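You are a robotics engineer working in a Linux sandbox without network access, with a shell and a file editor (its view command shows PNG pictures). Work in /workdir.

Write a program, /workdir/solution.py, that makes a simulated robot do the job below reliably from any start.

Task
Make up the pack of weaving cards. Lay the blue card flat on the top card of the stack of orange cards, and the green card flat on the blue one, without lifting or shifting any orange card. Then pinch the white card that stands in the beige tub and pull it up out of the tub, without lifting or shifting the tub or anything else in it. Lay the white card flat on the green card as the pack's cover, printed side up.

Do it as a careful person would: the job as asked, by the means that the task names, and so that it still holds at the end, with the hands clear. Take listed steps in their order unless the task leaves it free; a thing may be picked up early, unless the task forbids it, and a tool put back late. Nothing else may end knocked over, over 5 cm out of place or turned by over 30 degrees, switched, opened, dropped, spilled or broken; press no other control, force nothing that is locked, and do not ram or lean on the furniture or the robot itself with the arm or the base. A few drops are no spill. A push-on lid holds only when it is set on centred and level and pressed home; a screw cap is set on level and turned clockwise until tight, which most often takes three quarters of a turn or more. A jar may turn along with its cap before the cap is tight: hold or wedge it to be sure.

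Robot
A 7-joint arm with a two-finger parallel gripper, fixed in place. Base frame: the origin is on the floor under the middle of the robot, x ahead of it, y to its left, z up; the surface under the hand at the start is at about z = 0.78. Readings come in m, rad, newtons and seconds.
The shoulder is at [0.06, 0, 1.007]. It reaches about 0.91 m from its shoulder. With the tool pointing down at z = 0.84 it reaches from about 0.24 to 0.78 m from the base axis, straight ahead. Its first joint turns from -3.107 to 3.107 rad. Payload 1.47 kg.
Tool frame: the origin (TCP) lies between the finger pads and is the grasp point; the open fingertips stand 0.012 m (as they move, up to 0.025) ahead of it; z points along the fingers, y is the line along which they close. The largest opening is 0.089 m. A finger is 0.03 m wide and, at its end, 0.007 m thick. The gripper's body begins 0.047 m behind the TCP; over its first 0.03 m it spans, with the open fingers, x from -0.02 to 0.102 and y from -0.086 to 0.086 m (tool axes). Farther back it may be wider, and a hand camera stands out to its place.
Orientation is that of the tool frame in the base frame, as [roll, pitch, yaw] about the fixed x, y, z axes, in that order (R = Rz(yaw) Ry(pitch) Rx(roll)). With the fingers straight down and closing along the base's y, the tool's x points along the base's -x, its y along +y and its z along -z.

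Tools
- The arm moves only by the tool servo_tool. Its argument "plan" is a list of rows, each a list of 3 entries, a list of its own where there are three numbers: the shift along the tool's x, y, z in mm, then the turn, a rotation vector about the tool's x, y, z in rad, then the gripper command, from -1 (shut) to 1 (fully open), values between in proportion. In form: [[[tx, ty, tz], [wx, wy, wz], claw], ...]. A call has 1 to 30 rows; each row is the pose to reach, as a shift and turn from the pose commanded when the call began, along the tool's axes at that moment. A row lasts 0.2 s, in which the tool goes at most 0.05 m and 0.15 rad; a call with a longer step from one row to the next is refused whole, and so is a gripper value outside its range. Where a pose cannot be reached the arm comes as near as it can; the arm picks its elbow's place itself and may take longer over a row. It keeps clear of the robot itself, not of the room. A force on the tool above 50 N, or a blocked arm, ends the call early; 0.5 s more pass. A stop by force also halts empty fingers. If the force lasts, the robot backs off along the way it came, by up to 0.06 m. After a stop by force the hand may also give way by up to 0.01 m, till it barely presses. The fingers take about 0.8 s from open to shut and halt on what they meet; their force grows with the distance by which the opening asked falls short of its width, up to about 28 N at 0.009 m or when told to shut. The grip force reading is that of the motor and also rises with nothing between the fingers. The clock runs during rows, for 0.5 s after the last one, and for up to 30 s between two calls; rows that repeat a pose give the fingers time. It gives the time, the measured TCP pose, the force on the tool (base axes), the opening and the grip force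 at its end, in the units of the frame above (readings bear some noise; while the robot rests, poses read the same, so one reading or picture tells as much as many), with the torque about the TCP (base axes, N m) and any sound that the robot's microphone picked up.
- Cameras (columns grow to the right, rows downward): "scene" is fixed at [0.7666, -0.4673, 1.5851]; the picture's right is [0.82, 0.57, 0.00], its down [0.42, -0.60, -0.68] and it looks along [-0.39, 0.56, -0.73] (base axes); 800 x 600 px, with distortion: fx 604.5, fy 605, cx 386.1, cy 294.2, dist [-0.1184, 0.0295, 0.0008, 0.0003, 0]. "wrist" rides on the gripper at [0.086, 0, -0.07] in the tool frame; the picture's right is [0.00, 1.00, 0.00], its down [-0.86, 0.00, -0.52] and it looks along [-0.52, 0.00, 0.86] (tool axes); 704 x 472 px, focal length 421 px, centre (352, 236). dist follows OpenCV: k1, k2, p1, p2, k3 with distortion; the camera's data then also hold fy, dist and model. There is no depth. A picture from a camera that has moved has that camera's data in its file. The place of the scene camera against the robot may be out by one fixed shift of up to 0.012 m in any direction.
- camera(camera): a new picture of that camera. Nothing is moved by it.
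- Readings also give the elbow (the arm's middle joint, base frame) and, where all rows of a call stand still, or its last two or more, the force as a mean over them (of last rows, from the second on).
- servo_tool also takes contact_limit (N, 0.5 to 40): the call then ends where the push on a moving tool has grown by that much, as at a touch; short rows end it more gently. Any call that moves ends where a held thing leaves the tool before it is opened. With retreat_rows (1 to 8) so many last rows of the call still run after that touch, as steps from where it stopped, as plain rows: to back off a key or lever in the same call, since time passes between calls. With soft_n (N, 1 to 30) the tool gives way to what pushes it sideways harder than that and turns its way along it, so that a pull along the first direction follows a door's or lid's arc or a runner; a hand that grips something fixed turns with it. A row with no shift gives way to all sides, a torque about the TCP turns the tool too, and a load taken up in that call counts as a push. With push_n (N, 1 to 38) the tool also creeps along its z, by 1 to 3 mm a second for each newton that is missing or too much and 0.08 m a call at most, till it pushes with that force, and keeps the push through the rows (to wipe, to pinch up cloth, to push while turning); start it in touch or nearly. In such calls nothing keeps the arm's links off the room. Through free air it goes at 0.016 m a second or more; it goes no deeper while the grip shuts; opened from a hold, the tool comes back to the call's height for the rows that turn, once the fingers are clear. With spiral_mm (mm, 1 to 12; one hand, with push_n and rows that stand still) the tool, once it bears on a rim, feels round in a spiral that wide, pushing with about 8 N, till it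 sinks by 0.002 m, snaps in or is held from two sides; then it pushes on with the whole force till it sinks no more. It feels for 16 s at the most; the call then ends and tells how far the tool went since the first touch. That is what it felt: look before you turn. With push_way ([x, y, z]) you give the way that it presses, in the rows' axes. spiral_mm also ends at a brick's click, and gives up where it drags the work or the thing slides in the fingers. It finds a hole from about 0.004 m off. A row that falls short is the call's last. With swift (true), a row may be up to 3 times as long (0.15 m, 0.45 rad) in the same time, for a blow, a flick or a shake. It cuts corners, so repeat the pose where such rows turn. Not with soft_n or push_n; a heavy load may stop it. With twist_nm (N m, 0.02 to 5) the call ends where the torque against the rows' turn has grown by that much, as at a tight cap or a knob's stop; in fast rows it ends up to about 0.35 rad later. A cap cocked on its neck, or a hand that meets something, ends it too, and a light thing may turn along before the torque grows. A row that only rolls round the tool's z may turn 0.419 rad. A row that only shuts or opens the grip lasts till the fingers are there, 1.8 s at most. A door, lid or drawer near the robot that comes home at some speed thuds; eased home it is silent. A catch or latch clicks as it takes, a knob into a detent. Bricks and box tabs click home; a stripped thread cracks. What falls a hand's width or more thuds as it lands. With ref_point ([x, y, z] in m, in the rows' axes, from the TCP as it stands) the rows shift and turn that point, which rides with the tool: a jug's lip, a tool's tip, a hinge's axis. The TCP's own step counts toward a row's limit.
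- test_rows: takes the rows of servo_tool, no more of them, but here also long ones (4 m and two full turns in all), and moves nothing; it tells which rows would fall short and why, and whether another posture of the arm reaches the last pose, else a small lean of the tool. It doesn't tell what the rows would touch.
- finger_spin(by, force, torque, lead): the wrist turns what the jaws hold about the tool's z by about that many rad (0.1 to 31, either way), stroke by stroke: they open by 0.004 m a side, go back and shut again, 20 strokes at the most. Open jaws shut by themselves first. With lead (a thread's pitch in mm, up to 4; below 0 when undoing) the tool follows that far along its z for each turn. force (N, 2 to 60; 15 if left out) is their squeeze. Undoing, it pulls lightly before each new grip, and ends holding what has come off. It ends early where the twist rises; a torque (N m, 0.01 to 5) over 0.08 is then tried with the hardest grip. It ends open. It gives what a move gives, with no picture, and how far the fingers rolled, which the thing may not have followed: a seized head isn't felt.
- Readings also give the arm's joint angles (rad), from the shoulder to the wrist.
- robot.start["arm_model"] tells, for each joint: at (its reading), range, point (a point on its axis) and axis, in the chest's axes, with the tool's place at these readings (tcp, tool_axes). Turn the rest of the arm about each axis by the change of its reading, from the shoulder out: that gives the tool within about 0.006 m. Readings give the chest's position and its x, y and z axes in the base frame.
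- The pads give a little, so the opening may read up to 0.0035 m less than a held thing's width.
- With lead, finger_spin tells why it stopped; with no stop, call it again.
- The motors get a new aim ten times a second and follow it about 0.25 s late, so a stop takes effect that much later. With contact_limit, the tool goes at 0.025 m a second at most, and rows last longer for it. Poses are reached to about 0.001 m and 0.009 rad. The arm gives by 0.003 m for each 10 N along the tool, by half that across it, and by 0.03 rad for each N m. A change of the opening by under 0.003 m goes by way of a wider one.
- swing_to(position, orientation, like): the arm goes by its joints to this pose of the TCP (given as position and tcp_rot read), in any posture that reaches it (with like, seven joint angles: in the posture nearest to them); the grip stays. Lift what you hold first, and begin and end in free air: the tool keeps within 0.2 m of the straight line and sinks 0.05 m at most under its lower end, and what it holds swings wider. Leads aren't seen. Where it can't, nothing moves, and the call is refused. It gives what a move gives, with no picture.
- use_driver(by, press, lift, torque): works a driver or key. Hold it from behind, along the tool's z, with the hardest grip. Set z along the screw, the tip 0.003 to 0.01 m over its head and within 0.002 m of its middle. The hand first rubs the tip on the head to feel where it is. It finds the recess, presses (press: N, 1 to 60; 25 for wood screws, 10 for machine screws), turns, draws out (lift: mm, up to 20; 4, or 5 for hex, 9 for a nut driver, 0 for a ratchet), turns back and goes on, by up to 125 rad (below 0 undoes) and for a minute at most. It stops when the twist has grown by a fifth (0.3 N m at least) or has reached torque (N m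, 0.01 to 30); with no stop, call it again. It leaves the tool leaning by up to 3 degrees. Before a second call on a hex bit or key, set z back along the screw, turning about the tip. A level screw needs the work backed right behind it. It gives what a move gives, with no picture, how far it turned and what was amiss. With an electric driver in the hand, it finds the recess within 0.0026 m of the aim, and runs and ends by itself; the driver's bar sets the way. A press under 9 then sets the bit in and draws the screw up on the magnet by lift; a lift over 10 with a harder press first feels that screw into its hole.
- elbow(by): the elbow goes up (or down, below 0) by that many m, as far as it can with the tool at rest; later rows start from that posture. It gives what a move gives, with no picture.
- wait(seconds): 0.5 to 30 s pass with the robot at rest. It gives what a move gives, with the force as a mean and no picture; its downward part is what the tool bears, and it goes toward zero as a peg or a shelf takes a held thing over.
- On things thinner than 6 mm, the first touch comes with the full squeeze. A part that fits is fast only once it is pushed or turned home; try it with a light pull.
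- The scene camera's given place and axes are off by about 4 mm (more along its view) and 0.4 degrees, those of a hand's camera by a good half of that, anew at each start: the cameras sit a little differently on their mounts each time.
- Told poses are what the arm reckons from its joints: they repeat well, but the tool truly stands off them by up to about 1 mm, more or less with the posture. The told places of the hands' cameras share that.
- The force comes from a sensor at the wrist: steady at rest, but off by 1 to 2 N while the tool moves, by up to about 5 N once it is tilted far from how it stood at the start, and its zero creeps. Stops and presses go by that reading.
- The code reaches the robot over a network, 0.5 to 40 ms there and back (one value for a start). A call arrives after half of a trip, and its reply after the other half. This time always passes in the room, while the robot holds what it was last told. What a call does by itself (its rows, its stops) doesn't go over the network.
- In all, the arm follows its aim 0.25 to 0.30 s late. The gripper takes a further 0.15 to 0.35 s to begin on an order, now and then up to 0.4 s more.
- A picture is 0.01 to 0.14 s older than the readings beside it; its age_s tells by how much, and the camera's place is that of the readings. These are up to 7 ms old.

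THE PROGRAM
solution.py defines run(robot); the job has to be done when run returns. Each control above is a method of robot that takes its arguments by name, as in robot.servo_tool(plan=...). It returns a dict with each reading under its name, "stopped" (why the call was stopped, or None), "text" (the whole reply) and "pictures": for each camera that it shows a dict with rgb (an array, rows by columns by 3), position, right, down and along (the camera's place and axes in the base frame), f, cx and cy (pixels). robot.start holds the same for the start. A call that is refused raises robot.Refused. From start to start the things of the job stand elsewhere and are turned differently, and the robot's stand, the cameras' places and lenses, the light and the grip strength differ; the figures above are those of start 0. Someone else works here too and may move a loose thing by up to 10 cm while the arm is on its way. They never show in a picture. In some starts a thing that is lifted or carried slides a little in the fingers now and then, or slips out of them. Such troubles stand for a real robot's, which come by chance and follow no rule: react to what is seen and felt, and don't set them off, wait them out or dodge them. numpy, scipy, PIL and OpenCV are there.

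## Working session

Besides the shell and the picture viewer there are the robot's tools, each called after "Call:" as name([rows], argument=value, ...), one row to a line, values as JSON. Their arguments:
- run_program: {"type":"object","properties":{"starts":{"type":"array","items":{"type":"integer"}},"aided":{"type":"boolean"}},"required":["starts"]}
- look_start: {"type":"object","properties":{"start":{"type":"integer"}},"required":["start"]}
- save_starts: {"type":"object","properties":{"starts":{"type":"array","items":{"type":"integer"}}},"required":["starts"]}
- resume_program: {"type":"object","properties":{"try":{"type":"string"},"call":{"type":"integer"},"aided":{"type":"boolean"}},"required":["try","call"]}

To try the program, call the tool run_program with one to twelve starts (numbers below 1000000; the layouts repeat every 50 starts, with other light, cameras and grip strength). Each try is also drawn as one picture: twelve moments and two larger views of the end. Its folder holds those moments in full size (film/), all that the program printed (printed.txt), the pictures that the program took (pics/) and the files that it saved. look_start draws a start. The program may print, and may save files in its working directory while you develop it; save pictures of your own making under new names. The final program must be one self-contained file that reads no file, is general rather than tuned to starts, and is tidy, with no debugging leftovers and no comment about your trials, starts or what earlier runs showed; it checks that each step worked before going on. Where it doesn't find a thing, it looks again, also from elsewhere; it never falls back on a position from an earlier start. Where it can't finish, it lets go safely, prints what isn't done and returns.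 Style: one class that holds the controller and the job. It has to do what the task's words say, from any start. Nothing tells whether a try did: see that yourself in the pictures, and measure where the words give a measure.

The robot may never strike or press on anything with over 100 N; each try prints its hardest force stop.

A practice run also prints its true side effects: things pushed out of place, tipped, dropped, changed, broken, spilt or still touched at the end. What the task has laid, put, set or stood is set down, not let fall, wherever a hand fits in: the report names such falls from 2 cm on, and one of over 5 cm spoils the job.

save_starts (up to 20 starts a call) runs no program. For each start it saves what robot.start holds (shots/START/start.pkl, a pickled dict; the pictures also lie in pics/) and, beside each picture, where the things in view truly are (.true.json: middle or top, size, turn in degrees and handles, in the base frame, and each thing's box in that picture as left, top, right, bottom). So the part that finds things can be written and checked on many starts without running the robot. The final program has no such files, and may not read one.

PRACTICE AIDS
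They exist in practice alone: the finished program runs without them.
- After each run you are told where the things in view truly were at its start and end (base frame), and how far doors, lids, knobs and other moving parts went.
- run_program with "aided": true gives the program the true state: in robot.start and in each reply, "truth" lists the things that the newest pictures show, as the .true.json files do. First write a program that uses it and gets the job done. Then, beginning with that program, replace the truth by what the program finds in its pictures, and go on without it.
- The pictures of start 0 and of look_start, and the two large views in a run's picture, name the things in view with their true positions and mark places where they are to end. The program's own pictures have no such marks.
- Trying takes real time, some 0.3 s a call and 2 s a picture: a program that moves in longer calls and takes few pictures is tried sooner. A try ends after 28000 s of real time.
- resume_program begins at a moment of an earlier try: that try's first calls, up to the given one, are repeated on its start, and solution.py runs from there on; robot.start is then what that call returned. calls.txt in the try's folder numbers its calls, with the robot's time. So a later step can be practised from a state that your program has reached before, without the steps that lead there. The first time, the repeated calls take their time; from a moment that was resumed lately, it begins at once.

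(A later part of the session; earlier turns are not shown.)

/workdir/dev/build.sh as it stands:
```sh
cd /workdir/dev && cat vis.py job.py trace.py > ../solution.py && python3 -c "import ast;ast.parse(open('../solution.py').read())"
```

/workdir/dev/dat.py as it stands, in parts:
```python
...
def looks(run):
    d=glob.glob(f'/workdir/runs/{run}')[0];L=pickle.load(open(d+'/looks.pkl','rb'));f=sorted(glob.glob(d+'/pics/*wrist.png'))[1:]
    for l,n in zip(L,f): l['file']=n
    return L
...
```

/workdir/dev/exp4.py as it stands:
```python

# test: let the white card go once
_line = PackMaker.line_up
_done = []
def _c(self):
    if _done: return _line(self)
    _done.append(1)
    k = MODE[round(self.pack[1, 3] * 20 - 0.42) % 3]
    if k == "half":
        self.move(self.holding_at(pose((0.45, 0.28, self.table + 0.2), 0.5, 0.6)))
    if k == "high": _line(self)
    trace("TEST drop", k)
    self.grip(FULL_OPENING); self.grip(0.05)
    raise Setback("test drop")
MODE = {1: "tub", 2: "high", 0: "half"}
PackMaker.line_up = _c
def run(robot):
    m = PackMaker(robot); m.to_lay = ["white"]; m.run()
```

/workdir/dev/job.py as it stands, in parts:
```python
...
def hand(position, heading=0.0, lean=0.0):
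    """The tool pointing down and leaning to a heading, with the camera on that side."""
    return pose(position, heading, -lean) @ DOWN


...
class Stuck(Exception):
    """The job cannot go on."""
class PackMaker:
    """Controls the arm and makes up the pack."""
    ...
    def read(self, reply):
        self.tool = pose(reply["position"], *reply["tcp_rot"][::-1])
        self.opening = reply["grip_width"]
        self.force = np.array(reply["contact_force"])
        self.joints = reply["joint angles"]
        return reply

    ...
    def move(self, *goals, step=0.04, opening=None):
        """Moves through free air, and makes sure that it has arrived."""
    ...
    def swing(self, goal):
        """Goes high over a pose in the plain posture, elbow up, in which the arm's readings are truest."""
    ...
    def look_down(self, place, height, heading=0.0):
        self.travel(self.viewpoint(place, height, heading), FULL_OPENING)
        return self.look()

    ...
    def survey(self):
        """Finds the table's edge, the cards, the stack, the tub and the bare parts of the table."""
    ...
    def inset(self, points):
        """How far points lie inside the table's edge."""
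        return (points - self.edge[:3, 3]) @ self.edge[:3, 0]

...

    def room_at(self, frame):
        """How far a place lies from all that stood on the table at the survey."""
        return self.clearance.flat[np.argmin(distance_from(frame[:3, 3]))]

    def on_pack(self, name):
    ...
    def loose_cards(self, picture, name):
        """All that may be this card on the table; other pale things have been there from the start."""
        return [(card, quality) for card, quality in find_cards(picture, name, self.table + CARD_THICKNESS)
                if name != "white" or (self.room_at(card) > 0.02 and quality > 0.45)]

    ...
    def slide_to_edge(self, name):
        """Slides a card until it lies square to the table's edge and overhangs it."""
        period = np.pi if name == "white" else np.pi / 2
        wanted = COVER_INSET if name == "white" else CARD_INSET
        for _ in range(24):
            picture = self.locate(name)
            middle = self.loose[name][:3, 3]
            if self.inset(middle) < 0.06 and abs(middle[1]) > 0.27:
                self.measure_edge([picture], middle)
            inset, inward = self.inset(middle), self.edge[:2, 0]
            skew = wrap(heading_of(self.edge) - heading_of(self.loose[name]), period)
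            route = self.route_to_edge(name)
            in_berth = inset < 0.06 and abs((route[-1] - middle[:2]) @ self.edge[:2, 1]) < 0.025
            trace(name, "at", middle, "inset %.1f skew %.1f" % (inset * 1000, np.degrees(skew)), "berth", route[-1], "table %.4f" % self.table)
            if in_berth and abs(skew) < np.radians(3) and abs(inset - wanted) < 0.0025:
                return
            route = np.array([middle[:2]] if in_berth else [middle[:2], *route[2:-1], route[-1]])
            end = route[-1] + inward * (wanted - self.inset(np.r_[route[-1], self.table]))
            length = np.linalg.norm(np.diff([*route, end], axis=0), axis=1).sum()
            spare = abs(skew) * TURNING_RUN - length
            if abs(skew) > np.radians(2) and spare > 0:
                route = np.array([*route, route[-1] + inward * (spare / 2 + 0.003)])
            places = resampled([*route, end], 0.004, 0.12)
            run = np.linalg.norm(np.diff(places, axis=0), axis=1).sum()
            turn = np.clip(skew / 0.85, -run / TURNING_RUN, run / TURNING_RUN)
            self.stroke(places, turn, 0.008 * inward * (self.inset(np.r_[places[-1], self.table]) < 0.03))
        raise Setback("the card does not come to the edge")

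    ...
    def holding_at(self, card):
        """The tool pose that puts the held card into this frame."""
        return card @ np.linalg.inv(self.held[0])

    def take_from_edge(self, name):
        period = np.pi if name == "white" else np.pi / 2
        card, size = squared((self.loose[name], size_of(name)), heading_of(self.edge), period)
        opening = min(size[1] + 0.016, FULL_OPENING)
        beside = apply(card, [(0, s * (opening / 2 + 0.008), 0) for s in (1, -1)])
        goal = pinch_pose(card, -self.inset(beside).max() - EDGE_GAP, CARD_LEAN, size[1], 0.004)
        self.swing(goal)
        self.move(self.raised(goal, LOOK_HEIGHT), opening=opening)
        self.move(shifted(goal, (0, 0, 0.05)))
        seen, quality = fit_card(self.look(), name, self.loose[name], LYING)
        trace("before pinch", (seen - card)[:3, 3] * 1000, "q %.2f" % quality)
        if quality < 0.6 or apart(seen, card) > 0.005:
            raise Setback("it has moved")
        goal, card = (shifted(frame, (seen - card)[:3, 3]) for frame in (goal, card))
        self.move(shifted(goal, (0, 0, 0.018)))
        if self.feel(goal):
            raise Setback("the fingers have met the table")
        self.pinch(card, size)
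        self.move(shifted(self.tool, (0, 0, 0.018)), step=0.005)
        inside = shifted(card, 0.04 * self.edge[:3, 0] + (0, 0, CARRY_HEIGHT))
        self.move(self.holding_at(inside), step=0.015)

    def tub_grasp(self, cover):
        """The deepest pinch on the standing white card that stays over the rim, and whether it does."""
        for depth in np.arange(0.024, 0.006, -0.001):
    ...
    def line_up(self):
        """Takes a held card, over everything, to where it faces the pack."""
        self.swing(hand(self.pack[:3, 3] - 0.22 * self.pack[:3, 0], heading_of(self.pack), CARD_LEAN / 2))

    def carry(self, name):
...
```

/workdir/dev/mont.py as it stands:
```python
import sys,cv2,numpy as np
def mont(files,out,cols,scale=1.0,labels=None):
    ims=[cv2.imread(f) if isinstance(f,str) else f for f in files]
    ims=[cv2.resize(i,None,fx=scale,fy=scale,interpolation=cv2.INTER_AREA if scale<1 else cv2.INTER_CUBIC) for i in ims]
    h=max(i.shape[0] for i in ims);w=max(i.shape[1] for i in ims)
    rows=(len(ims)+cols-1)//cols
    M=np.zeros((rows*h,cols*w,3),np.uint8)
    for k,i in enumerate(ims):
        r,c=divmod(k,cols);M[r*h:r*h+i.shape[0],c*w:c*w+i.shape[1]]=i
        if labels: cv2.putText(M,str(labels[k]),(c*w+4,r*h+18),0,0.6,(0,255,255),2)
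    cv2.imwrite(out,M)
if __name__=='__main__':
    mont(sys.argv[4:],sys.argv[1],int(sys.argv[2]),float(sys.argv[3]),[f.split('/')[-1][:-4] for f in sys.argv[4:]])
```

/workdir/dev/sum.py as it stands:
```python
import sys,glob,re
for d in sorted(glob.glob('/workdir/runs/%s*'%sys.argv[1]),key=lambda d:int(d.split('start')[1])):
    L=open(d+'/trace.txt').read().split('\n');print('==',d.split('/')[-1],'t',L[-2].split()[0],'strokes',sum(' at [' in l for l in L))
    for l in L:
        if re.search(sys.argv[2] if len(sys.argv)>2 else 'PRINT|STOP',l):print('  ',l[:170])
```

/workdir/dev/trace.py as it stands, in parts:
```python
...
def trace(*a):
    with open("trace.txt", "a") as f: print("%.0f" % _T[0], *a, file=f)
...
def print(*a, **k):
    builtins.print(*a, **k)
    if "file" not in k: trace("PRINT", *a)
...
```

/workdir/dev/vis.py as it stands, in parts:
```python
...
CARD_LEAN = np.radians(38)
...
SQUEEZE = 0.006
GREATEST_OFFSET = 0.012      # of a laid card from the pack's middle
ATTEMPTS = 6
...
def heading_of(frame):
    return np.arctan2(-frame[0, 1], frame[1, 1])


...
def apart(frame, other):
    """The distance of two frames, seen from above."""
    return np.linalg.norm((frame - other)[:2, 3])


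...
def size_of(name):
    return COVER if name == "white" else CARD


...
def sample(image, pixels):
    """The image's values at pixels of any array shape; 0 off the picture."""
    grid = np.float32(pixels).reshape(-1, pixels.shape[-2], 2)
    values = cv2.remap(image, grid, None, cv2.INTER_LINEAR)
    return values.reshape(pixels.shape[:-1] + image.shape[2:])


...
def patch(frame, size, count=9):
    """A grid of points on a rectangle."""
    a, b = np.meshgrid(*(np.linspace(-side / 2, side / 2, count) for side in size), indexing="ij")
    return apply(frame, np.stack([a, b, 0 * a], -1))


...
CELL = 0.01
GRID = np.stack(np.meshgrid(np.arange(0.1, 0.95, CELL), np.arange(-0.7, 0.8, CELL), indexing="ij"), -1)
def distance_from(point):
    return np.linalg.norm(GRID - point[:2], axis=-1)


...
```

```bash
cd /workdir/dev; for s in 29 30 24; do echo == $s; grep -v "^[0-9]* tub" ../runs/025_start$s/trace.txt | cut -c1-170 | head -42; done
```

```text
== 29
20 on pack orange [(array([-0.924, -0.299,  0.268]), 0.86)]
20 edge [0.272 0.1   0.78 ] tub [ 0.463 -0.089  0.875] pack [0.749 0.321 0.79 ] 6.58024693290558
24 cover [ 0.455 -0.063  0.846] [-74.463  59.71 ] q 1.00 True
30 cover close [ 0.454 -0.063  0.845] q 1.00 59.80158085456872 True
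35 pinch 0.0760 of 0.0764 [-0.3  0.  -0.3]
39 hold [  5.869   0.703 -21.844] [ 2.173 20.621  0.272] q 0.98 w 0.0760
44 STOP in row 21: the held thing left the tool; the commanded [0.4093, 0.2316, 1.0257] [0.0, 0.0, 0.2] [0.623, -0.49, 0.019, 2.477, -0.197, 0.763, 0.393] []
44 PRINT The white card: the card has left the fingers.
51 cover [ 0.476 -0.09   0.852] [-174.532   51.747] q 0.61 False
60 cover close [ 0.462 -0.092  0.847] q 0.60 43.50101928968776 False
67 white at [0.433 0.167 0.781] inset 160.9 skew 3.2 berth [ 0.31 -0.31] table 0.7800
86 white at [0.437 0.08  0.781] inset 165.1 skew -6.1 berth [ 0.31 -0.31] table 0.7803
110 white at [0.359 0.014 0.781] inset 86.9 skew -12.8 berth [ 0.31 -0.31] table 0.7803
132 white at [ 0.316 -0.082  0.781] inset 44.5 skew -14.2 berth [ 0.31 -0.31] table 0.7803
159 white at [ 0.321 -0.189  0.781] inset 48.9 skew -1.2 berth [ 0.31 -0.31] table 0.7803
193 white at [ 0.313 -0.296  0.781] inset 41.8 skew -11.7 berth [ 0.31 -0.31] table 0.7803
206 white at [ 0.307 -0.295  0.781] inset 35.0 skew -8.0 berth [ 0.31 -0.31] table 0.7803
219 white at [ 0.306 -0.295  0.781] inset 33.6 skew -5.5 berth [ 0.31 -0.31] table 0.7803
232 white at [ 0.306 -0.295  0.781] inset 34.5 skew -3.3 berth [ 0.31 -0.31] table 0.7803
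245 white at [ 0.305 -0.294  0.781] inset 33.3 skew -2.6 berth [ 0.31 -0.31] table 0.7803
254 before pinch [-0.718  0.53   0.   ] q 1.00
258 pinch 0.0760 of 0.0764 [0.1 0.2 0.4]
260 hold [ 0.313  0.186 -0.327] [ 0.146 -0.062  0.041] q 1.00 w 0.0760
264 STOP  [0.2564, -0.1475, 0.8669] [0.4, 0.3, 0.5] [-0.461, -1.943, -1.616, 3.161, -1.271, 1.367, -0.524] ['out of reach, approached as far as the arm can: row 8 (row 8:
267 PRINT The white card: the hand has not arrived (out of reach).
272 hold [-0.251  0.033 -2.653] [-0.063  2.967  0.05 ] q 0.98 w 0.0760
276 hold [ 0.086 -0.071 -1.576] [-0.043  2.169 -0.115] q 0.94 w 0.0760
276 dip 3.5 lacking -0.3
278 hold [-0.009  0.015  0.003] [0.005 0.008 0.02 ] q 0.98 w 0.0760
278 dip 3.5 lacking -0.3
279 down False [-0.398 -0.815 -0.906] [0.2 0.2 0.4] [0.518, 0.749, -0.11, 1.653, -1.086, 0.168, 1.386]
284 on pack white [(array([ 0.19 , -0.596,  0.73 ]), 1.0)]
284 laid [ 0.19  -0.596  0.73 ] -0.3504036364381777
287 PRINT The pack is made up: blue, green and the white cover.
== 30
18 on pack orange [(array([ 0.946, -1.757,  0.882]), 0.98)]
18 edge [0.27 0.1  0.78] tub [ 0.401 -0.099  0.875] pack [0.749 0.271 0.791] 6.68418591492883
22 cover [ 0.375 -0.101  0.846] [ 3.785 59.79 ] q 1.00 True
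27 cover close [ 0.376 -0.101  0.846] q 0.92 59.9382749924669 True
32 pinch 0.0762 of 0.0764 [-0.1  0.1  0. ]
36 hold [-0.016 -0.258  0.206] [ 1.259 -0.318  0.124] q 0.97 w 0.0762
39 TEST drop high
44 PRINT The white card: test drop.
52 cover [ 0.412 -0.095  0.839] [-150.01    50.527] q 0.54 False
57 white at [0.542 0.241 0.781] inset 272.9 skew -2.1 berth [0.31 0.37] table 0.7800
76 white at [0.478 0.313 0.781] inset 208.9 skew 3.3 berth [0.31 0.37] table 0.7801
96 white at [0.376 0.339 0.781] inset 107.2 skew 2.9 berth [0.31 0.37] table 0.7801
114 white at [0.313 0.366 0.781] inset 42.7 skew -0.3 berth [0.31 0.37] table 0.7801
127 white at [0.305 0.366 0.781] inset 34.8 skew -0.6 berth [0.31 0.37] table 0.7801
134 before pinch [ 0.654 -0.339  0.   ] q 0.95
139 pinch 0.0762 of 0.0764 [-0.2 -0.1  0.1]
141 hold [ 0.324 -0.337  0.084] [-0.038 -0.112  0.291] q 0.97 w 0.0762
146 hold [-0.047  0.007 -0.266] [-0.181  0.155  0.106] q 1.00 w 0.0762
146 dip 3.5 lacking -0.7
147 hold [-0.059 -0.026 -0.045] [ 0.19  -0.071 -0.04 ] q 0.94 w 0.0762
147 dip 3.0 lacking -0.2
149 down False [ 0.201 -1.081 -0.549] [-0.1  0.1 -0.2] [0.147, 0.723, 0.258, 1.696, -1.154, 0.3, 1.232]
154 on pack white [(array([-0.319, -0.421,  1.436]), 0.6)]
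154 PRINT The white card: it is not to be seen on the pack.
159 on pack white [(array([-0.484, -0.425,  1.052]), 0.58)]
166 cover [ 0.412 -0.094  0.836] [-158.028   49.718] q 0.54 True
167 REFUSED it found no way there; nothing moved
170 STOP  [0.6954, 0.2073, 1.0488] [-0.1, 0.1, 0.2] [0.262, 0.976, 0.318, 0.342, -0.284, 1.798, 0.372] ['out of reach, approached as far as the arm can: row 11 (row 11: t
170 PRINT The white card: the hand has not arrived (out of reach).
174 on pack white [(array([-0.297,  0.372,  1.55 ]), 0.65)]
180 cover [ 0.418 -0.098  0.857] [-173.406   49.575] q 0.55 False
181 REFUSED it found no way there; nothing moved
184 STOP  [0.696, 0.2086, 1.049] [0.0, 0.0, 0.4] [0.248, 0.941, 0.34, 0.414, -0.302, 1.765, 0.379] ['out of reach, approached as far as the arm can: row 11 (row 11: the a
184 PRINT The white card: the hand has not arrived (out of reach).
188 on pack white [(array([-0.675,  0.72 ,  1.62 ]), 0.55)]
195 cover [ 0.411 -0.094  0.833] [-159.862   50.4  ] q 0.64 True
203 cover close [ 0.416 -0.093  0.834] q 0.58 51.85872607850935 False
205 REFUSED it found no way there; nothing moved
210 STOP  [0.6785, 0.1888, 1.05] [-0.1, 0.3, -0.1] [0.218, 0.944, 0.4, 0.387, -0.342, 1.868, 0.335] ['out of reach, approached as far as the arm can: row 24 (row 24: the 
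210 PRINT The white card: the hand has not arrived (out of reach).
214 on pack white [(array([-0.242,  0.142,  2.449]), 0.53)]
221 cover [ 0.405 -0.094  0.824] [-132.925   44.821] q 0.57 False
== 24
19 on pack orange [(array([-1.645, -0.92 ,  1.126]), 0.93)]
19 edge [0.222 0.1   0.78 ] tub [ 0.346 -0.219  0.875] pack [0.699 0.22  0.791] 6.568940938798918
24 cover [ 0.349 -0.192  0.847] [-94.667  59.949] q 0.93 True
31 cover close [ 0.348 -0.193  0.846] q 1.00 59.68774839910108 True
36 pinch 0.0760 of 0.0764 [ 0.3 -0.6  0.4]
39 hold [ 5.495  0.847 -7.715] [ 2.22   6.146 -0.288] q 1.00 w 0.0760
39 TEST drop tub
43 PRINT The white card: test drop.
52 cover [ 0.347 -0.207  0.84 ] [-91.777  49.031] q 0.98 True
58 cover close [ 0.346 -0.208  0.839] q 1.00 48.68529555978784 True
63 pinch 0.0760 of 0.0764 [-0.2 -0.9  0.2]
67 STOP in row 7: the held thing left the tool; the commanded  [0.3475, -0.1738, 1.0116] [0.2, -0.6, 0.0] [-0.567, -0.431, -0.033, 2.32, 0.082, 1.316, 0.988] []
67 PRINT The white card: the card has left the fingers.
75 cover [ 0.35  -0.187  0.857] [-91.888  69.725] q 0.71 True
81 cover close [ 0.347 -0.182  0.852] q 1.00 75.40205955950363 True
86 pinch 0.0760 of 0.0764 [ 0.3 -0.4  0.1]
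90 hold [-0.041  0.381  0.072] [ 0.847 -0.607  0.216] q 1.00 w 0.0760
92 hold [ 0.606 -0.15  -1.881] [-0.039  2.562 -0.141] q 0.96 w 0.0760
98 hold [ 0.039 -0.041  0.05 ] [-0.096 -0.132 -0.136] q 0.96 w 0.0760
98 dip 2.5 lacking -0.3
99 hold [ 0.006 -0.01   0.111] [0.168 0.127 0.08 ] q 1.00 w 0.0760
99 dip 3.0 lacking -0.6
100 down False [-0.177 -0.942 -0.198] [-0.1 -0.8 -0.2] [-0.37, 0.689, 0.768, 1.969, -1.899, 0.478, 1.723]
105 on pack white [(array([ 0.235, -0.003,  0.641]), 1.0)]
105 laid [ 0.235 -0.003  0.641] 0.4629049092982089
108 PRINT The pack is made up: blue, green and the white cover.
```

View /workdir/runs/025_start29/film.png

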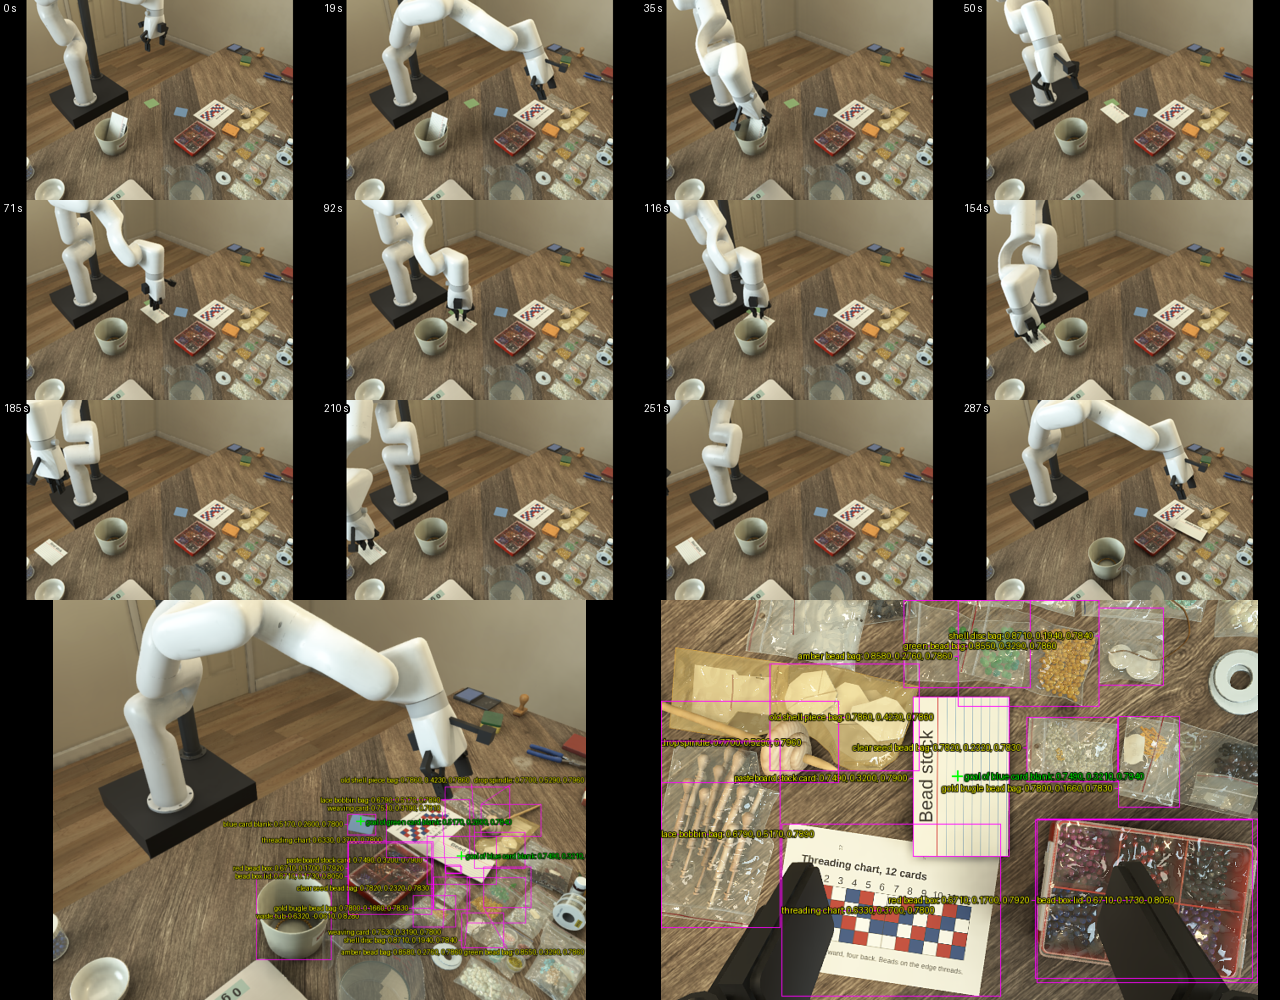

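View /workdir/runs/025_start30/film.png

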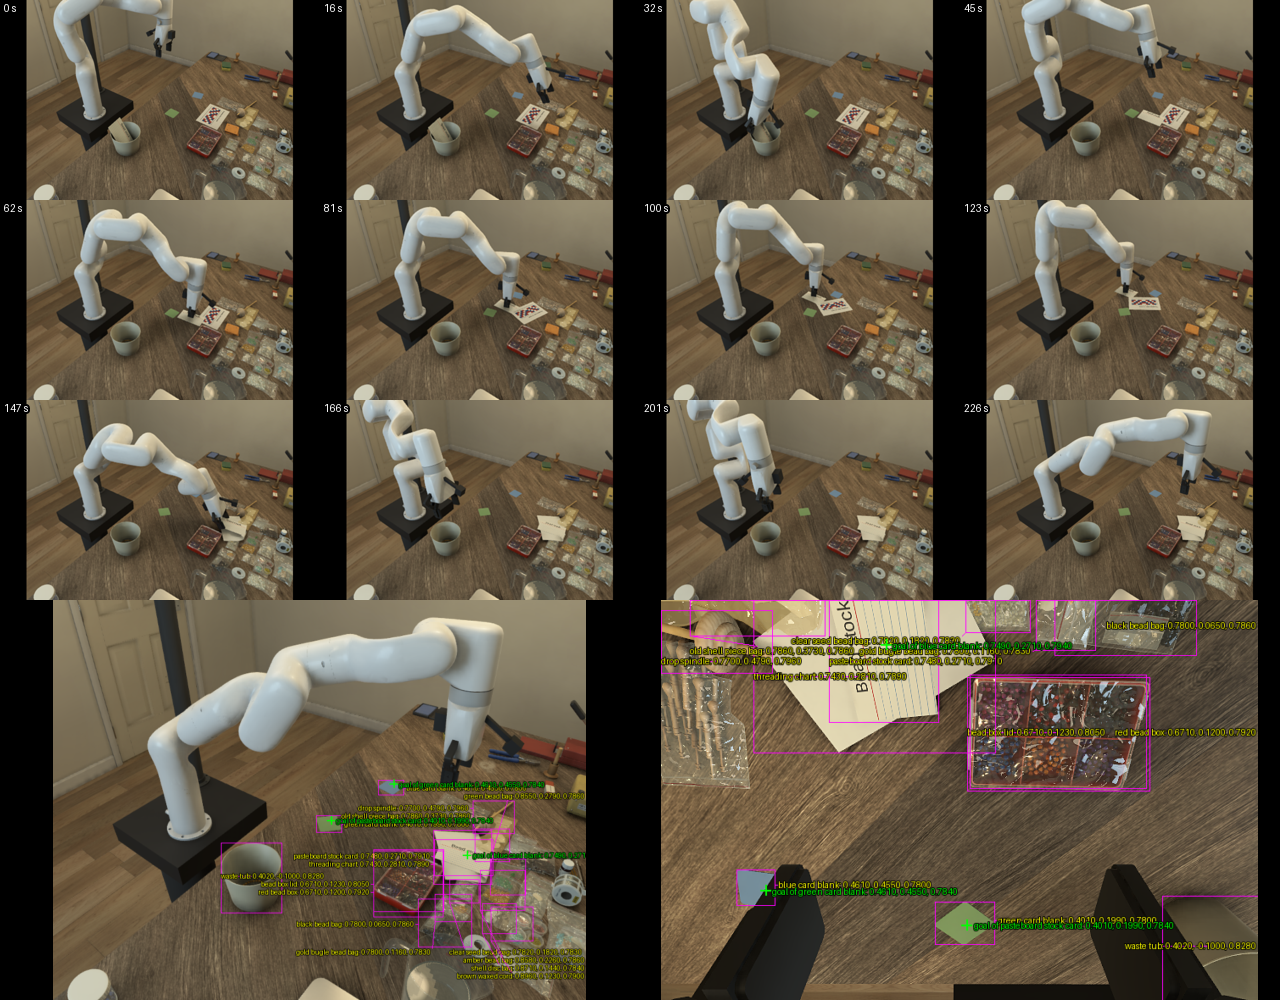

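```bash
cd /workdir/dev; python3 - <<'E'
import glob,re
out=[]
for d in sorted(glob.glob('/workdir/runs/02[1-5]*')):
    try: t=open(d+'/trace.txt').read()
    except: continue
    for m in re.finditer(r'(\d+) hold \[(.*?)\] \[(.*?)\] q (\S+) w (\S+)',t):
        a=[float(x) for x in m.group(2).split()];r=[float(x) for x in m.group(3).split()]
        if abs(a[0])>3 or abs(r[1])>6: out.append('%s t%s w%s dx%.0f dz%.0f p%.0f'%(d[-11:],m.group(1),m.group(5)[3:5],a[0],a[2],r[1]))
print('; '.join(out))
v=open('vis.py').read(); j=open('job.py').read()
def rep(s,a,b):
    assert s.count(a)==1,(s.count(a),a)
    return s.replace(a,b)
j=rep(j,'''        """Takes a held card, over everything, to where it faces the pack."""
        self.swing(hand(self.pack[:3, 3] - 0.22 * self.pack[:3, 0], heading_of(self.pack), CARD_LEAN / 2))
''','''        """Takes a held card, over everything, to where it faces the pack from short of the chart."""
        self.swing(hand(self.pack[:3, 3] - 0.32 * self.pack[:3, 0], heading_of(self.pack), CARD_LEAN / 2))
''')
j=rep(j,'''        self.move(self.holding_at(inside), step=0.015)
''','''        self.move(self.holding_at(inside), step=0.015)
        if card[1, 3] < max(self.tub[1, 3], 0) + 0.1:
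            self.line_up()
''')
open('vis.py','w').write(v);open('job.py','w').write(j)
E
sed -n '/def carry/,/def laying_pose/p' job.py | head -5; python3 - <<'E'
from dat import *
L=looks('025_start30');print(L[8]['file'][-14:],L[7]['file'][-14:],L[9]['file'][-14:])
E
```

```text
/021_start9 t219 w58 dx-0 dz-3 p6; /021_start9 t245 w76 dx4 dz-12 p11; 024_start27 t212 w76 dx0 dz-5 p6; 025_start24 t39 w76 dx5 dz-8 p6; 025_start29 t39 w76 dx6 dz-22 p21
    def carry(self, name):
        """Brings the held card over the pack: low, clear of the tub, and over as little clutter as may be."""
        heading = heading_of(self.pack)
        height = COVER_CARRY_HEIGHT if name == "white" else CARRY_HEIGHT
        start = (self.tool @ self.held[0])[:3, 3]
/049_wrist.png /036_wrist.png /054_wrist.png
```

```bash
cd /workdir/dev; python3 - <<'E'
v=open('vis.py').read(); j=open('job.py').read()
def rep(s,a,b):
    assert s.count(a)==1,(s.count(a),a)
    return s.replace(a,b)
v=rep(v,'GREATEST_OFFSET = 0.012 ','GREATEST_OFFSET = 0.018 ')
j=rep(j,'''    def room_at(self, frame):
        """How far a place lies from all that stood on the table at the survey."""
        return self.clearance.flat[np.argmin(distance_from(frame[:3, 3]))]
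''','''    def overlap(self, name, card):
        """The share of a card that lies where other things were seen at the survey."""
        cells = (patch(card, size_of(name))[..., :2] - GRID[0, 0]) / CELL
        return np.mean(sample(np.float32(self.clearance == 0), cells[..., ::-1]))
''')
j=rep(j,'(self.room_at(card) > 0.02 and quality > 0.45)','(self.overlap(name, card) < 0.6 and quality > 0.45)')
j=rep(j,'''            middle = self.loose[name][:3, 3]
            if self.inset(middle) < 0.06 and''','''            if apart(self.loose[name], self.pack) < 0.25 and self.overlap(name, self.loose[name]) > 0.15:
                raise Stuck(f"the {name} card lies on other things, which sliding it would drag along")
            middle = self.loose[name][:3, 3]
            if self.inset(middle) < 0.06 and''')
j=rep(j,'''"table %.4f" % self.table)''','''"table %.4f" % self.table, "overlap %.2f" % self.overlap(name, self.loose[name]))''')
open('vis.py','w').write(v);open('job.py','w').write(j)
E
sh build.sh
```

```text
(no output)
```

Call:
run_program(starts=[31])

```text
start 31: the program ran to its end; ended at 262 s after 167 calls; force stops 0; side effects: none; picture: runs/026_start31/film.png
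truly, at the start (base frame, m): blue card blank middle [0.503, 0.382, 0.78], turned 128.0 degrees; weaving card middle [0.799, 0.221, 0.789], turned -83.0 degrees; green card blank middle [0.349, -0.034, 0.78], turned -6.0 degrees; pasteboard stock card middle [0.603, -0.031, 0.845], turned -177.0 degrees; waste tub middle [0.576, -0.032, 0.828], turned 93.0 degrees; blue bead jar lid middle [0.4, -0.51, 0.837], turned -90.0 degrees; blue bead jar middle [0.4, -0.51, 0.81], turned -90.0 degrees; bead dish middle [0.55, -0.47, 0.796], turned -90.0 degrees; brass bead bangle middle [0.576, -0.032, 0.787], turned 93.0 degrees; bead scale tare button middle [0.704, -0.375, 0.799], slid to -0.0 (shut 0.0, open 0.002); red bead jar lid middle [0.42, -0.63, 0.837], turned -90.0 degrees; red bead jar middle [0.42, -0.63, 0.81], turned -90.0 degrees
truly, at the end (base frame, m): pasteboard stock card middle [0.799, 0.221, 0.792], turned 6.0 degrees; waste tub middle [0.576, -0.032, 0.828], turned 92.0 degrees; threading chart middle [0.683, 0.27, 0.78], its own corners [[0.627, 0.36, 0.78], [0.621, 0.184, 0.78], [0.739, 0.18, 0.78], [0.745, 0.356, 0.78]], 100% lying open; bead box lid middle [0.721, 0.073, 0.805], turned to -0.0 degrees (shut 0.0, open 170.0); clear seed bead bag middle [0.832, 0.132, 0.783], turned -90.0 degrees; drop spindle middle [0.82, 0.429, 0.796], turned -13.0 degrees; red bead box middle [0.721, 0.07, 0.792], turned -91.0 degrees; old shell piece bag middle [0.836, 0.323, 0.786], turned -90.0 degrees; green bead bag middle [0.905, 0.229, 0.786], turned -90.0 degrees; amber bead bag middle [0.908, 0.176, 0.786], turned -90.0 degrees; gold bugle bead bag middle [0.83, 0.066, 0.783], turned -90.0 degrees; lace bobbin bag middle [0.729, 0.417, 0.789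], turned -90.0 degrees; shell disc bag middle [0.921, 0.094, 0.784], turned -90.0 degrees; bag of spare bags middle [0.909, 0.359, 0.782], turned -90.0 degrees; dark seed bead bag middle [0.94, 0.324, 0.783], turned -90.0 degrees; old card packet middle [0.844, 0.416, 0.782], turned -90.0 degrees
truly, parts that move: bead scale tare button slides from 0 (shut) to 2 (open) mm: -0 at the start, -0 to -0 on the way, -0 at the end; bead box lid turns from 0 (shut) to 170 (open) degrees: -0 at the start, -0 to -0 on the way, -0 at the end
The pack is made up: blue, green and the white cover.
```

```bash
cd /workdir/dev; cat >> trace.py <<'E'
def run(robot):
    m = PackMaker(robot); m.run()
    if m.tub is not None: m.look_down(m.tub[:3, 3], 0.25)
E
sh build.sh; python3 sum.py 026 'PRINT|STOP|REFUSED|overlap' | sed 's/berth.*overlap/ov/' | cut -c1-90
```

```text
== 026_start31 t 262 strokes 10
   27 blue at [0.503 0.382 0.781] inset 182.0 skew -38.1 ov 0.00
   49 blue at [0.397 0.367 0.781] inset 76.6 skew -0.9 ov 0.00
   63 blue at [0.333 0.37  0.781] inset 11.9 skew 0.3 ov 0.00
   72 blue at [0.33  0.369 0.781] inset 8.6 skew -0.3 ov 0.00
   105 green at [ 0.349 -0.034  0.781] inset 28.5 skew 6.3 ov 0.00
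   122 green at [0.362 0.057 0.781] inset 41.6 skew -1.9 ov 0.00
   140 green at [0.362 0.16  0.781] inset 41.0 skew 0.2 ov 0.00
   158 green at [0.363 0.265 0.781] inset 42.6 skew 2.7 ov 0.00
   174 green at [0.334 0.309 0.781] inset 13.1 skew -0.0 ov 0.00
   183 green at [0.329 0.308 0.781] inset 8.1 skew 0.4 ov 0.00
   262 PRINT The pack is made up: blue, green and the white cover.
```

Call:
run_program(starts=[32,33,34,35,36,37,39])

```text
start 32: the program ran to its end; ended at 227 s after 160 calls; force stops 0; side effects: none; picture: runs/027_start32/film.png
truly, at the start (base frame, m): blue card blank middle [0.36, 0.485, 0.78], turned -135.0 degrees; weaving card middle [0.749, 0.271, 0.789], turned -83.0 degrees; green card blank middle [0.431, 0.36, 0.78], turned -58.0 degrees; pasteboard stock card middle [0.449, 0.11, 0.845], turned -165.0 degrees; waste tub middle [0.423, 0.103, 0.828], turned 105.0 degrees; threading chart middle [0.633, 0.32, 0.78], its own corners [[0.577, 0.41, 0.78], [0.571, 0.235, 0.78], [0.689, 0.23, 0.78], [0.695, 0.406, 0.78]], 100% lying open; brass bead bangle middle [0.423, 0.103, 0.787], turned 105.0 degrees; lace bobbin bag middle [0.679, 0.467, 0.789], turned -90.0 degrees; bead box lid middle [0.671, 0.123, 0.805], turned to -0.0 degrees (shut 0.0, open 170.0); drop spindle middle [0.77, 0.479, 0.796], turned -13.0 degrees
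truly, at the end (base frame, m): pasteboard stock card middle [0.749, 0.27, 0.792], turned 7.0 degrees; waste tub middle [0.423, 0.103, 0.828], turned 105.0 degrees; brass bead bangle middle [0.423, 0.103, 0.787], turned 105.0 degrees; bead box lid middle [0.671, 0.123, 0.805], turned to -0.0 degrees (shut 0.0, open 170.0); red bead box middle [0.671, 0.12, 0.792], turned -91.0 degrees; threading chart middle [0.633, 0.32, 0.78], its own corners [[0.577, 0.41, 0.78], [0.571, 0.235, 0.78], [0.689, 0.23, 0.78], [0.695, 0.406, 0.78]], 100% lying open; black bead bag middle [0.78, 0.065, 0.786], turned -90.0 degrees; gold bugle bead bag middle [0.78, 0.116, 0.783], turned -90.0 degrees; clear seed bead bag middle [0.782, 0.182, 0.783], turned -90.0 degrees; weaving card middle [0.753, 0.269, 0.781], turned -77.0 degrees; weaving card middle [0.753, 0.269, 0.78], turned -73.0 degrees
truly, parts that move: bead box lid turns from 0 (shut) to 170 (open) degrees: -0 at the start, -0 to -0 on the way, -0 at the end
The pack is made up: blue, green and the white cover.

start 33: the program ran to its end; ended at 196 s after 142 calls; force stops 0; side effects: none; picture: runs/027_start33/film.png
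truly, at the start (base frame, m): blue card blank middle [0.367, 0.365, 0.78], turned -49.0 degrees; weaving card middle [0.749, 0.271, 0.789], turned -83.0 degrees; green card blank middle [0.378, 0.182, 0.78], turned 106.0 degrees; pasteboard stock card middle [0.44, -0.109, 0.845], turned -44.0 degrees; waste tub middle [0.459, -0.128, 0.828], turned -134.0 degrees
truly, at the end (base frame, m): pasteboard stock card middle [0.749, 0.271, 0.792], turned 7.0 degrees; waste tub middle [0.459, -0.128, 0.828], turned -134.0 degrees; brass bead bangle middle [0.459, -0.128, 0.787], turned -134.0 degrees; bead dish middle [0.5, -0.42, 0.796], turned -90.0 degrees; bead scale middle [0.74, -0.27, 0.789], turned -90.0 degrees; bead box lid middle [0.671, 0.123, 0.805], turned to -0.0 degrees (shut 0.0, open 170.0); blue bead jar lid middle [0.35, -0.46, 0.837], turned -90.0 degrees; red bead box middle [0.671, 0.12, 0.792], turned -91.0 degrees; blue bead jar middle [0.35, -0.46, 0.81], turned -90.0 degrees; measuring jug middle [0.81, -0.128, 0.852], turned -180.0 degrees; black bead bag middle [0.78, 0.065, 0.786], turned -90.0 degrees; gold bugle bead bag middle [0.78, 0.116, 0.783], turned -90.0 degrees
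truly, parts that move: bead box lid turns from 0 (shut) to 170 (open) degrees: -0 at the start, -0 to -0 on the way, -0 at the end
The pack is made up: blue, green and the white cover.

start 34: the program ran to its end; ended at 287 s after 200 calls; force stops 0; side effects: chart was pushed out of place; picture: runs/027_start34/film.png
truly, at the start (base frame, m): blue card blank middle [0.366, 0.399, 0.78], turned 125.0 degrees; weaving card middle [0.699, 0.321, 0.789], turned -83.0 degrees; green card blank middle [0.497, 0.382, 0.781], turned 36.0 degrees; pasteboard stock card middle [0.349, 0.094, 0.845], turned 146.0 degrees; waste tub middle [0.327, 0.109, 0.828], turned 55.0 degrees; brass bead bangle middle [0.327, 0.109, 0.787], turned 55.0 degrees; bead box lid middle [0.621, 0.173, 0.805], turned to -0.0 degrees (shut 0.0, open 170.0); red bead box middle [0.621, 0.17, 0.792], turned -91.0 degrees; black bead bag middle [0.73, 0.115, 0.786], turned -90.0 degrees; measuring jug middle [0.76, -0.078, 0.852], turned 180.0 degrees; gold bugle bead bag middle [0.73, 0.166, 0.783], turned -90.0 degrees
truly, at the end (base frame, m): pasteboard stock card middle [0.699, 0.321, 0.792], turned 6.0 degrees; waste tub middle [0.327, 0.109, 0.828], turned 55.0 degrees; brass bead bangle middle [0.327, 0.109, 0.787], turned 56.0 degrees; bead box lid middle [0.621, 0.173, 0.805], turned to -0.0 degrees (shut 0.0, open 170.0); red bead box middle [0.621, 0.17, 0.792], turned -91.0 degrees; threading chart middle [0.516, 0.36, 0.78], its own corners [[0.443, 0.436, 0.78], [0.473, 0.263, 0.78], [0.59, 0.283, 0.78], [0.559, 0.457, 0.78]], 100% lying open; black bead bag middle [0.73, 0.115, 0.786], turned -90.0 degrees; gold bugle bead bag middle [0.73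, 0.166, 0.783], turned -90.0 degrees; clear seed bead bag middle [0.732, 0.232, 0.783], turned -90.0 degrees; measuring jug middle [0.76, -0.078, 0.852], turned 180.0 degrees
truly, parts that move: bead box lid turns from 0 (shut) to 170 (open) degrees: -0 at the start, -0 to -0 on the way, -0 at the end; bead scale tare button slides from 0 (shut) to 2 (open) mm: -0 at the start, -0 to -0 on the way, -0 at the end
The green card: it has moved.
The pack is made up: blue, green and the white cover.

start 35: the program ran to its end; ended at 238 s after 164 calls; force stops 0; side effects: none; picture: runs/027_start35/film.png
truly, at the start (base frame, m): blue card blank middle [0.537, 0.439, 0.78], turned 175.0 degrees; weaving card middle [0.799, 0.271, 0.789], turned -83.0 degrees; green card blank middle [0.508, 0.231, 0.78], turned 137.0 degrees; pasteboard stock card middle [0.387, 0.032, 0.845], turned 59.0 degrees; waste tub middle [0.401, 0.055, 0.828], turned -31.0 degrees
truly, at the end (base frame, m): pasteboard stock card middle [0.798, 0.271, 0.792], turned 7.0 degrees; waste tub middle [0.401, 0.055, 0.828], turned -31.0 degrees; brass bead bangle middle [0.401, 0.055, 0.787], turned -31.0 degrees; bead box lid middle [0.721, 0.123, 0.805], turned to -0.0 degrees (shut 0.0, open 170.0); red bead box middle [0.721, 0.12, 0.792], turned -91.0 degrees; threading chart middle [0.683, 0.32, 0.78], its own corners [[0.627, 0.41, 0.78], [0.621, 0.234, 0.78], [0.739, 0.23, 0.78], [0.745, 0.406, 0.78]], 100% lying open; black bead bag middle [0.83, 0.065, 0.786], turned -90.0 degrees
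truly, parts that move: bead box lid turns from 0 (shut) to 170 (open) degrees: -0 at the start, -0 to -0 on the way, -0 at the end
The pack is made up: blue, green and the white cover.

start 36: the program ran to its end; ended at 218 s after 156 calls; force stops 0; side effects: none; picture: runs/027_start36/film.png
truly, at the start (base frame, m): blue card blank middle [0.449, 0.45, 0.78], turned 130.0 degrees; weaving card middle [0.699, 0.271, 0.789], turned -83.0 degrees; green card blank middle [0.32, 0.39, 0.78], turned -180.0 degrees; pasteboard stock card middle [0.441, 0.146, 0.845], turned 166.0 degrees; waste tub middle [0.415, 0.152, 0.828], turned 76.0 degrees; bead box lid middle [0.621, 0.123, 0.805], turned to -0.0 degrees (shut 0.0, open 170.0); red bead box middle [0.621, 0.12, 0.792], turned -91.0 degrees; black bead bag middle [0.73, 0.065, 0.786], turned -90.0 degrees; measuring jug middle [0.76, -0.128, 0.852], turned 180.0 degrees; gold bugle bead bag middle [0.73, 0.116, 0.783], turned -90.0 degrees; clear seed bead bag middle [0.732, 0.182, 0.783], turned -90.0 degrees; large pompom ring middle [0.803, 0.049, 0.781], turned -90.0 degrees; small pompom ring middle [0.806, 0.052, 0.783], turned -90.0 degrees; weaving card middle [0.699, 0.271, 0.789], turned -83.0 degrees; weaving card middle [0.699, 0.272, 0.788], turned -83.0 degrees; weaving card middle [0.7, 0.271, 0.787], turned -84.0 degrees
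truly, at the end (base frame, m): pasteboard stock card middle [0.699, 0.27, 0.792], turned 6.0 degrees; waste tub middle [0.415, 0.152, 0.828], turned 76.0 degrees; brass bead bangle middle [0.415, 0.152, 0.787], turned 76.0 degrees; bead box lid middle [0.621, 0.123, 0.805], turned to -0.0 degrees (shut 0.0, open 170.0); red bead box middle [0.621, 0.12, 0.792], turned -91.0 degrees; threading chart middle [0.583, 0.32, 0.78], its own corners [[0.527, 0.41, 0.78], [0.521, 0.234, 0.78], [0.639, 0.23, 0.78], [0.645, 0.406, 0.78]], 100% lying open; weaving card middle [0.703, 0.269, 0.78], turned -73.0 degrees; clear seed bead bag middle [0.732, 0.182, 0.783], turned -90.0 degrees; gold bugle bead bag middle [0.73, 0.116, 0.783], turned -90.0 degrees; black bead bag middle [0.73, 0.065, 0.786], turned -90.0 degrees; lace bobbin bag middle [0.629, 0.467, 0.789], turned -90.0 degrees; drop spindle middle [0.72, 0.479, 0.796], turned -13.0 degrees; old shell piece bag middle [0.736, 0.373, 0.786], turned -90.0 degrees; amber bead bag middle [0.808, 0.226, 0.786], turned -90.0 degrees; shell disc bag middle [0.821, 0.144, 0.784], turned -90.0 degrees; green bead bag middle [0.805, 0.279, 0.786], turned -90.0 degrees
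truly, parts that move: bead box lid turns from 0 (shut) to 170 (open) degrees: -0 at the start, -0 to -0 on the way, -0 at the end; bead scale tare button slides from 0 (shut) to 2 (open) mm: -0 at the start, -0 to -0 on the way, -0 at the end
The pack is made up: blue, green and the white cover.

start 37: the program ran to its end; ended at 299 s after 191 calls; force stops 0; side effects: none; picture: runs/027_start37/film.png
truly, at the start (base frame, m): blue card blank middle [0.493, 0.427, 0.78], turned -140.0 degrees; weaving card middle [0.749, 0.271, 0.789], turned -83.0 degrees; green card blank middle [0.295, -0.013, 0.78], turned -5.0 degrees; pasteboard stock card middle [0.497, -0.116, 0.845], turned -2.0 degrees; waste tub middle [0.524, -0.117, 0.828], turned -92.0 degrees; threading chart middle [0.633, 0.32, 0.78], its own corners [[0.577, 0.41, 0.78], [0.571, 0.234, 0.78], [0.689, 0.23, 0.78], [0.695, 0.406, 0.78]], 100% lying open; bead box lid middle [0.671, 0.123, 0.805], turned to -0.0 degrees (shut 0.0, open 170.0); red bead box middle [0.671, 0.12, 0.792], turned -91.0 degrees; weaving card middle [0.749, 0.271, 0.789], turned -83.0 degrees; weaving card middle [0.749, 0.272, 0.788], turned -83.0 degrees; weaving card middle [0.75, 0.271, 0.786], turned -83.0 degrees; weaving card middle [0.75, 0.27, 0.785], turned -84.0 degrees; weaving card middle [0.751, 0.27, 0.784], turned -83.0 degrees; weaving card middle [0.752, 0.27, 0.783], turned -80.0 degrees; lace bobbin bag middle [0.679, 0.467, 0.789], turned -90.0 degrees; weaving card middle [0.753, 0.269, 0.781], turned -77.0 degrees
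truly, at the end (base frame, m): pasteboard stock card middle [0.749, 0.27, 0.792], turned 7.0 degrees; waste tub middle [0.524, -0.117, 0.828], turned -92.0 degrees; brass bead bangle middle [0.524, -0.117, 0.787], turned -92.0 degrees; bead scale tare button middle [0.654, -0.325, 0.799], slid to -0.0 (shut 0.0, open 0.002); bead box lid middle [0.671, 0.123, 0.805], turned to -0.0 degrees (shut 0.0, open 170.0); bead scale middle [0.74, -0.27, 0.789], turned -90.0 degrees; red bead box middle [0.671, 0.12, 0.792], turned -91.0 degrees; bead dish middle [0.5, -0.42, 0.796], turned -90.0 degrees; measuring jug middle [0.81, -0.128, 0.852], turned 180.0 degrees; black bead bag middle [0.78, 0.065, 0.786], turned -90.0 degrees; blue bead jar lid middle [0.35, -0.46, 0.837], turned -90.0 degrees; blue bead jar middle [0.35, -0.46, 0.81], turned -90.0 degrees; resin pendant mould middle [0.64, -0.46, 0.785], turned -82.0 degrees; gold bugle bead bag middle [0.78, 0.116, 0.783], turned -90.0 degrees; large pompom ring middle [0.853, 0.049, 0.781], turned -90.0 degrees; clear seed bead bag middle [0.782, 0.182, 0.783], turned -90.0 degrees
truly, parts that move: bead box lid turns from 0 (shut) to 170 (open) degrees: -0 at the start, -0 to -0 on the way, -0 at the end; bead scale tare button slides from 0 (shut) to 2 (open) mm: -0 at the start, -0 to -0 on the way, -0 at the end
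The pack is made up: blue, green and the white cover.

start 39: the program ran to its end; ended at 248 s after 178 calls; force stops 0; side effects: none; picture: runs/027_start39/film.png
truly, at the start (base frame, m): blue card blank middle [0.352, 0.437, 0.78], turned -150.0 degrees; weaving card middle [0.699, 0.271, 0.789], turned -83.0 degrees; green card blank middle [0.263, 0.038, 0.78], turned -148.0 degrees; pasteboard stock card middle [0.365, 0.098, 0.845], turned -12.0 degrees; waste tub middle [0.391, 0.092, 0.828], turned -102.0 degrees; threading chart middle [0.583, 0.32, 0.78], its own corners [[0.527, 0.41, 0.78], [0.521, 0.234, 0.78], [0.639, 0.23, 0.78], [0.645, 0.406, 0.78]], 100% lying open; brass bead bangle middle [0.391, 0.092, 0.787], turned -102.0 degrees; lace bobbin bag middle [0.629, 0.467, 0.789], turned -90.0 degrees; bead box lid middle [0.621, 0.123, 0.805], turned to -0.0 degrees (shut 0.0, open 170.0); red bead box middle [0.621, 0.12, 0.792], turned -91.0 degrees; drop spindle middle [0.72, 0.479, 0.796], turned -13.0 degrees; weaving card middle [0.699, 0.272, 0.788], turned -83.0 degrees; weaving card middle [0.7, 0.271, 0.787], turned -84.0 degrees; weaving card middle [0.7, 0.27, 0.785], turned -84.0 degrees; weaving card middle [0.701, 0.27, 0.784], turned -83.0 degrees; weaving card middle [0.702, 0.27, 0.783], turned -80.0 degrees
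truly, at the end (base frame, m): pasteboard stock card middle [0.699, 0.27, 0.792], turned 7.0 degrees; waste tub middle [0.391, 0.092, 0.828], turned -102.0 degrees; brass bead bangle middle [0.391, 0.092, 0.787], turned -102.0 degrees; bead box lid middle [0.621, 0.123, 0.805], turned to -0.0 degrees (shut 0.0, open 170.0); red bead box middle [0.621, 0.12, 0.792], turned -91.0 degrees; threading chart middle [0.583, 0.32, 0.78], its own corners [[0.527, 0.41, 0.78], [0.521, 0.234, 0.78], [0.639, 0.23, 0.78], [0.645, 0.406, 0.78]], 100% lying open; black bead bag middle [0.73, 0.065, 0.786], turned -90.0 degrees; gold bugle bead bag middle [0.73, 0.116, 0.783], turned -90.0 degrees; clear seed bead bag middle [0.732, 0.182, 0.783], turned -90.0 degrees; weaving card middle [0.703, 0.269, 0.781], turned -77.0 degrees; large pompom ring middle [0.803, 0.049, 0.781], turned -90.0 degrees; small pompom ring middle [0.806, 0.052, 0.783], turned -90.0 degrees; measuring jug middle [0.76, -0.128, 0.852], turned 180.0 degrees; shell disc bag middle [0.821, 0.144, 0.784], turned -90.0 degrees; amber bead bag middle [0.808, 0.226, 0.786], turned -90.0 degrees
truly, parts that move: bead box lid turns from 0 (shut) to 170 (open) degrees: -0 at the start, -0 to -0 on the way, -0 at the end; bead scale tare button slides from 0 (shut) to 2 (open) mm: -0 at the start, -0 to -0 on the way, -0 at the end
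The pack is made up: blue, green and the white cover.
```

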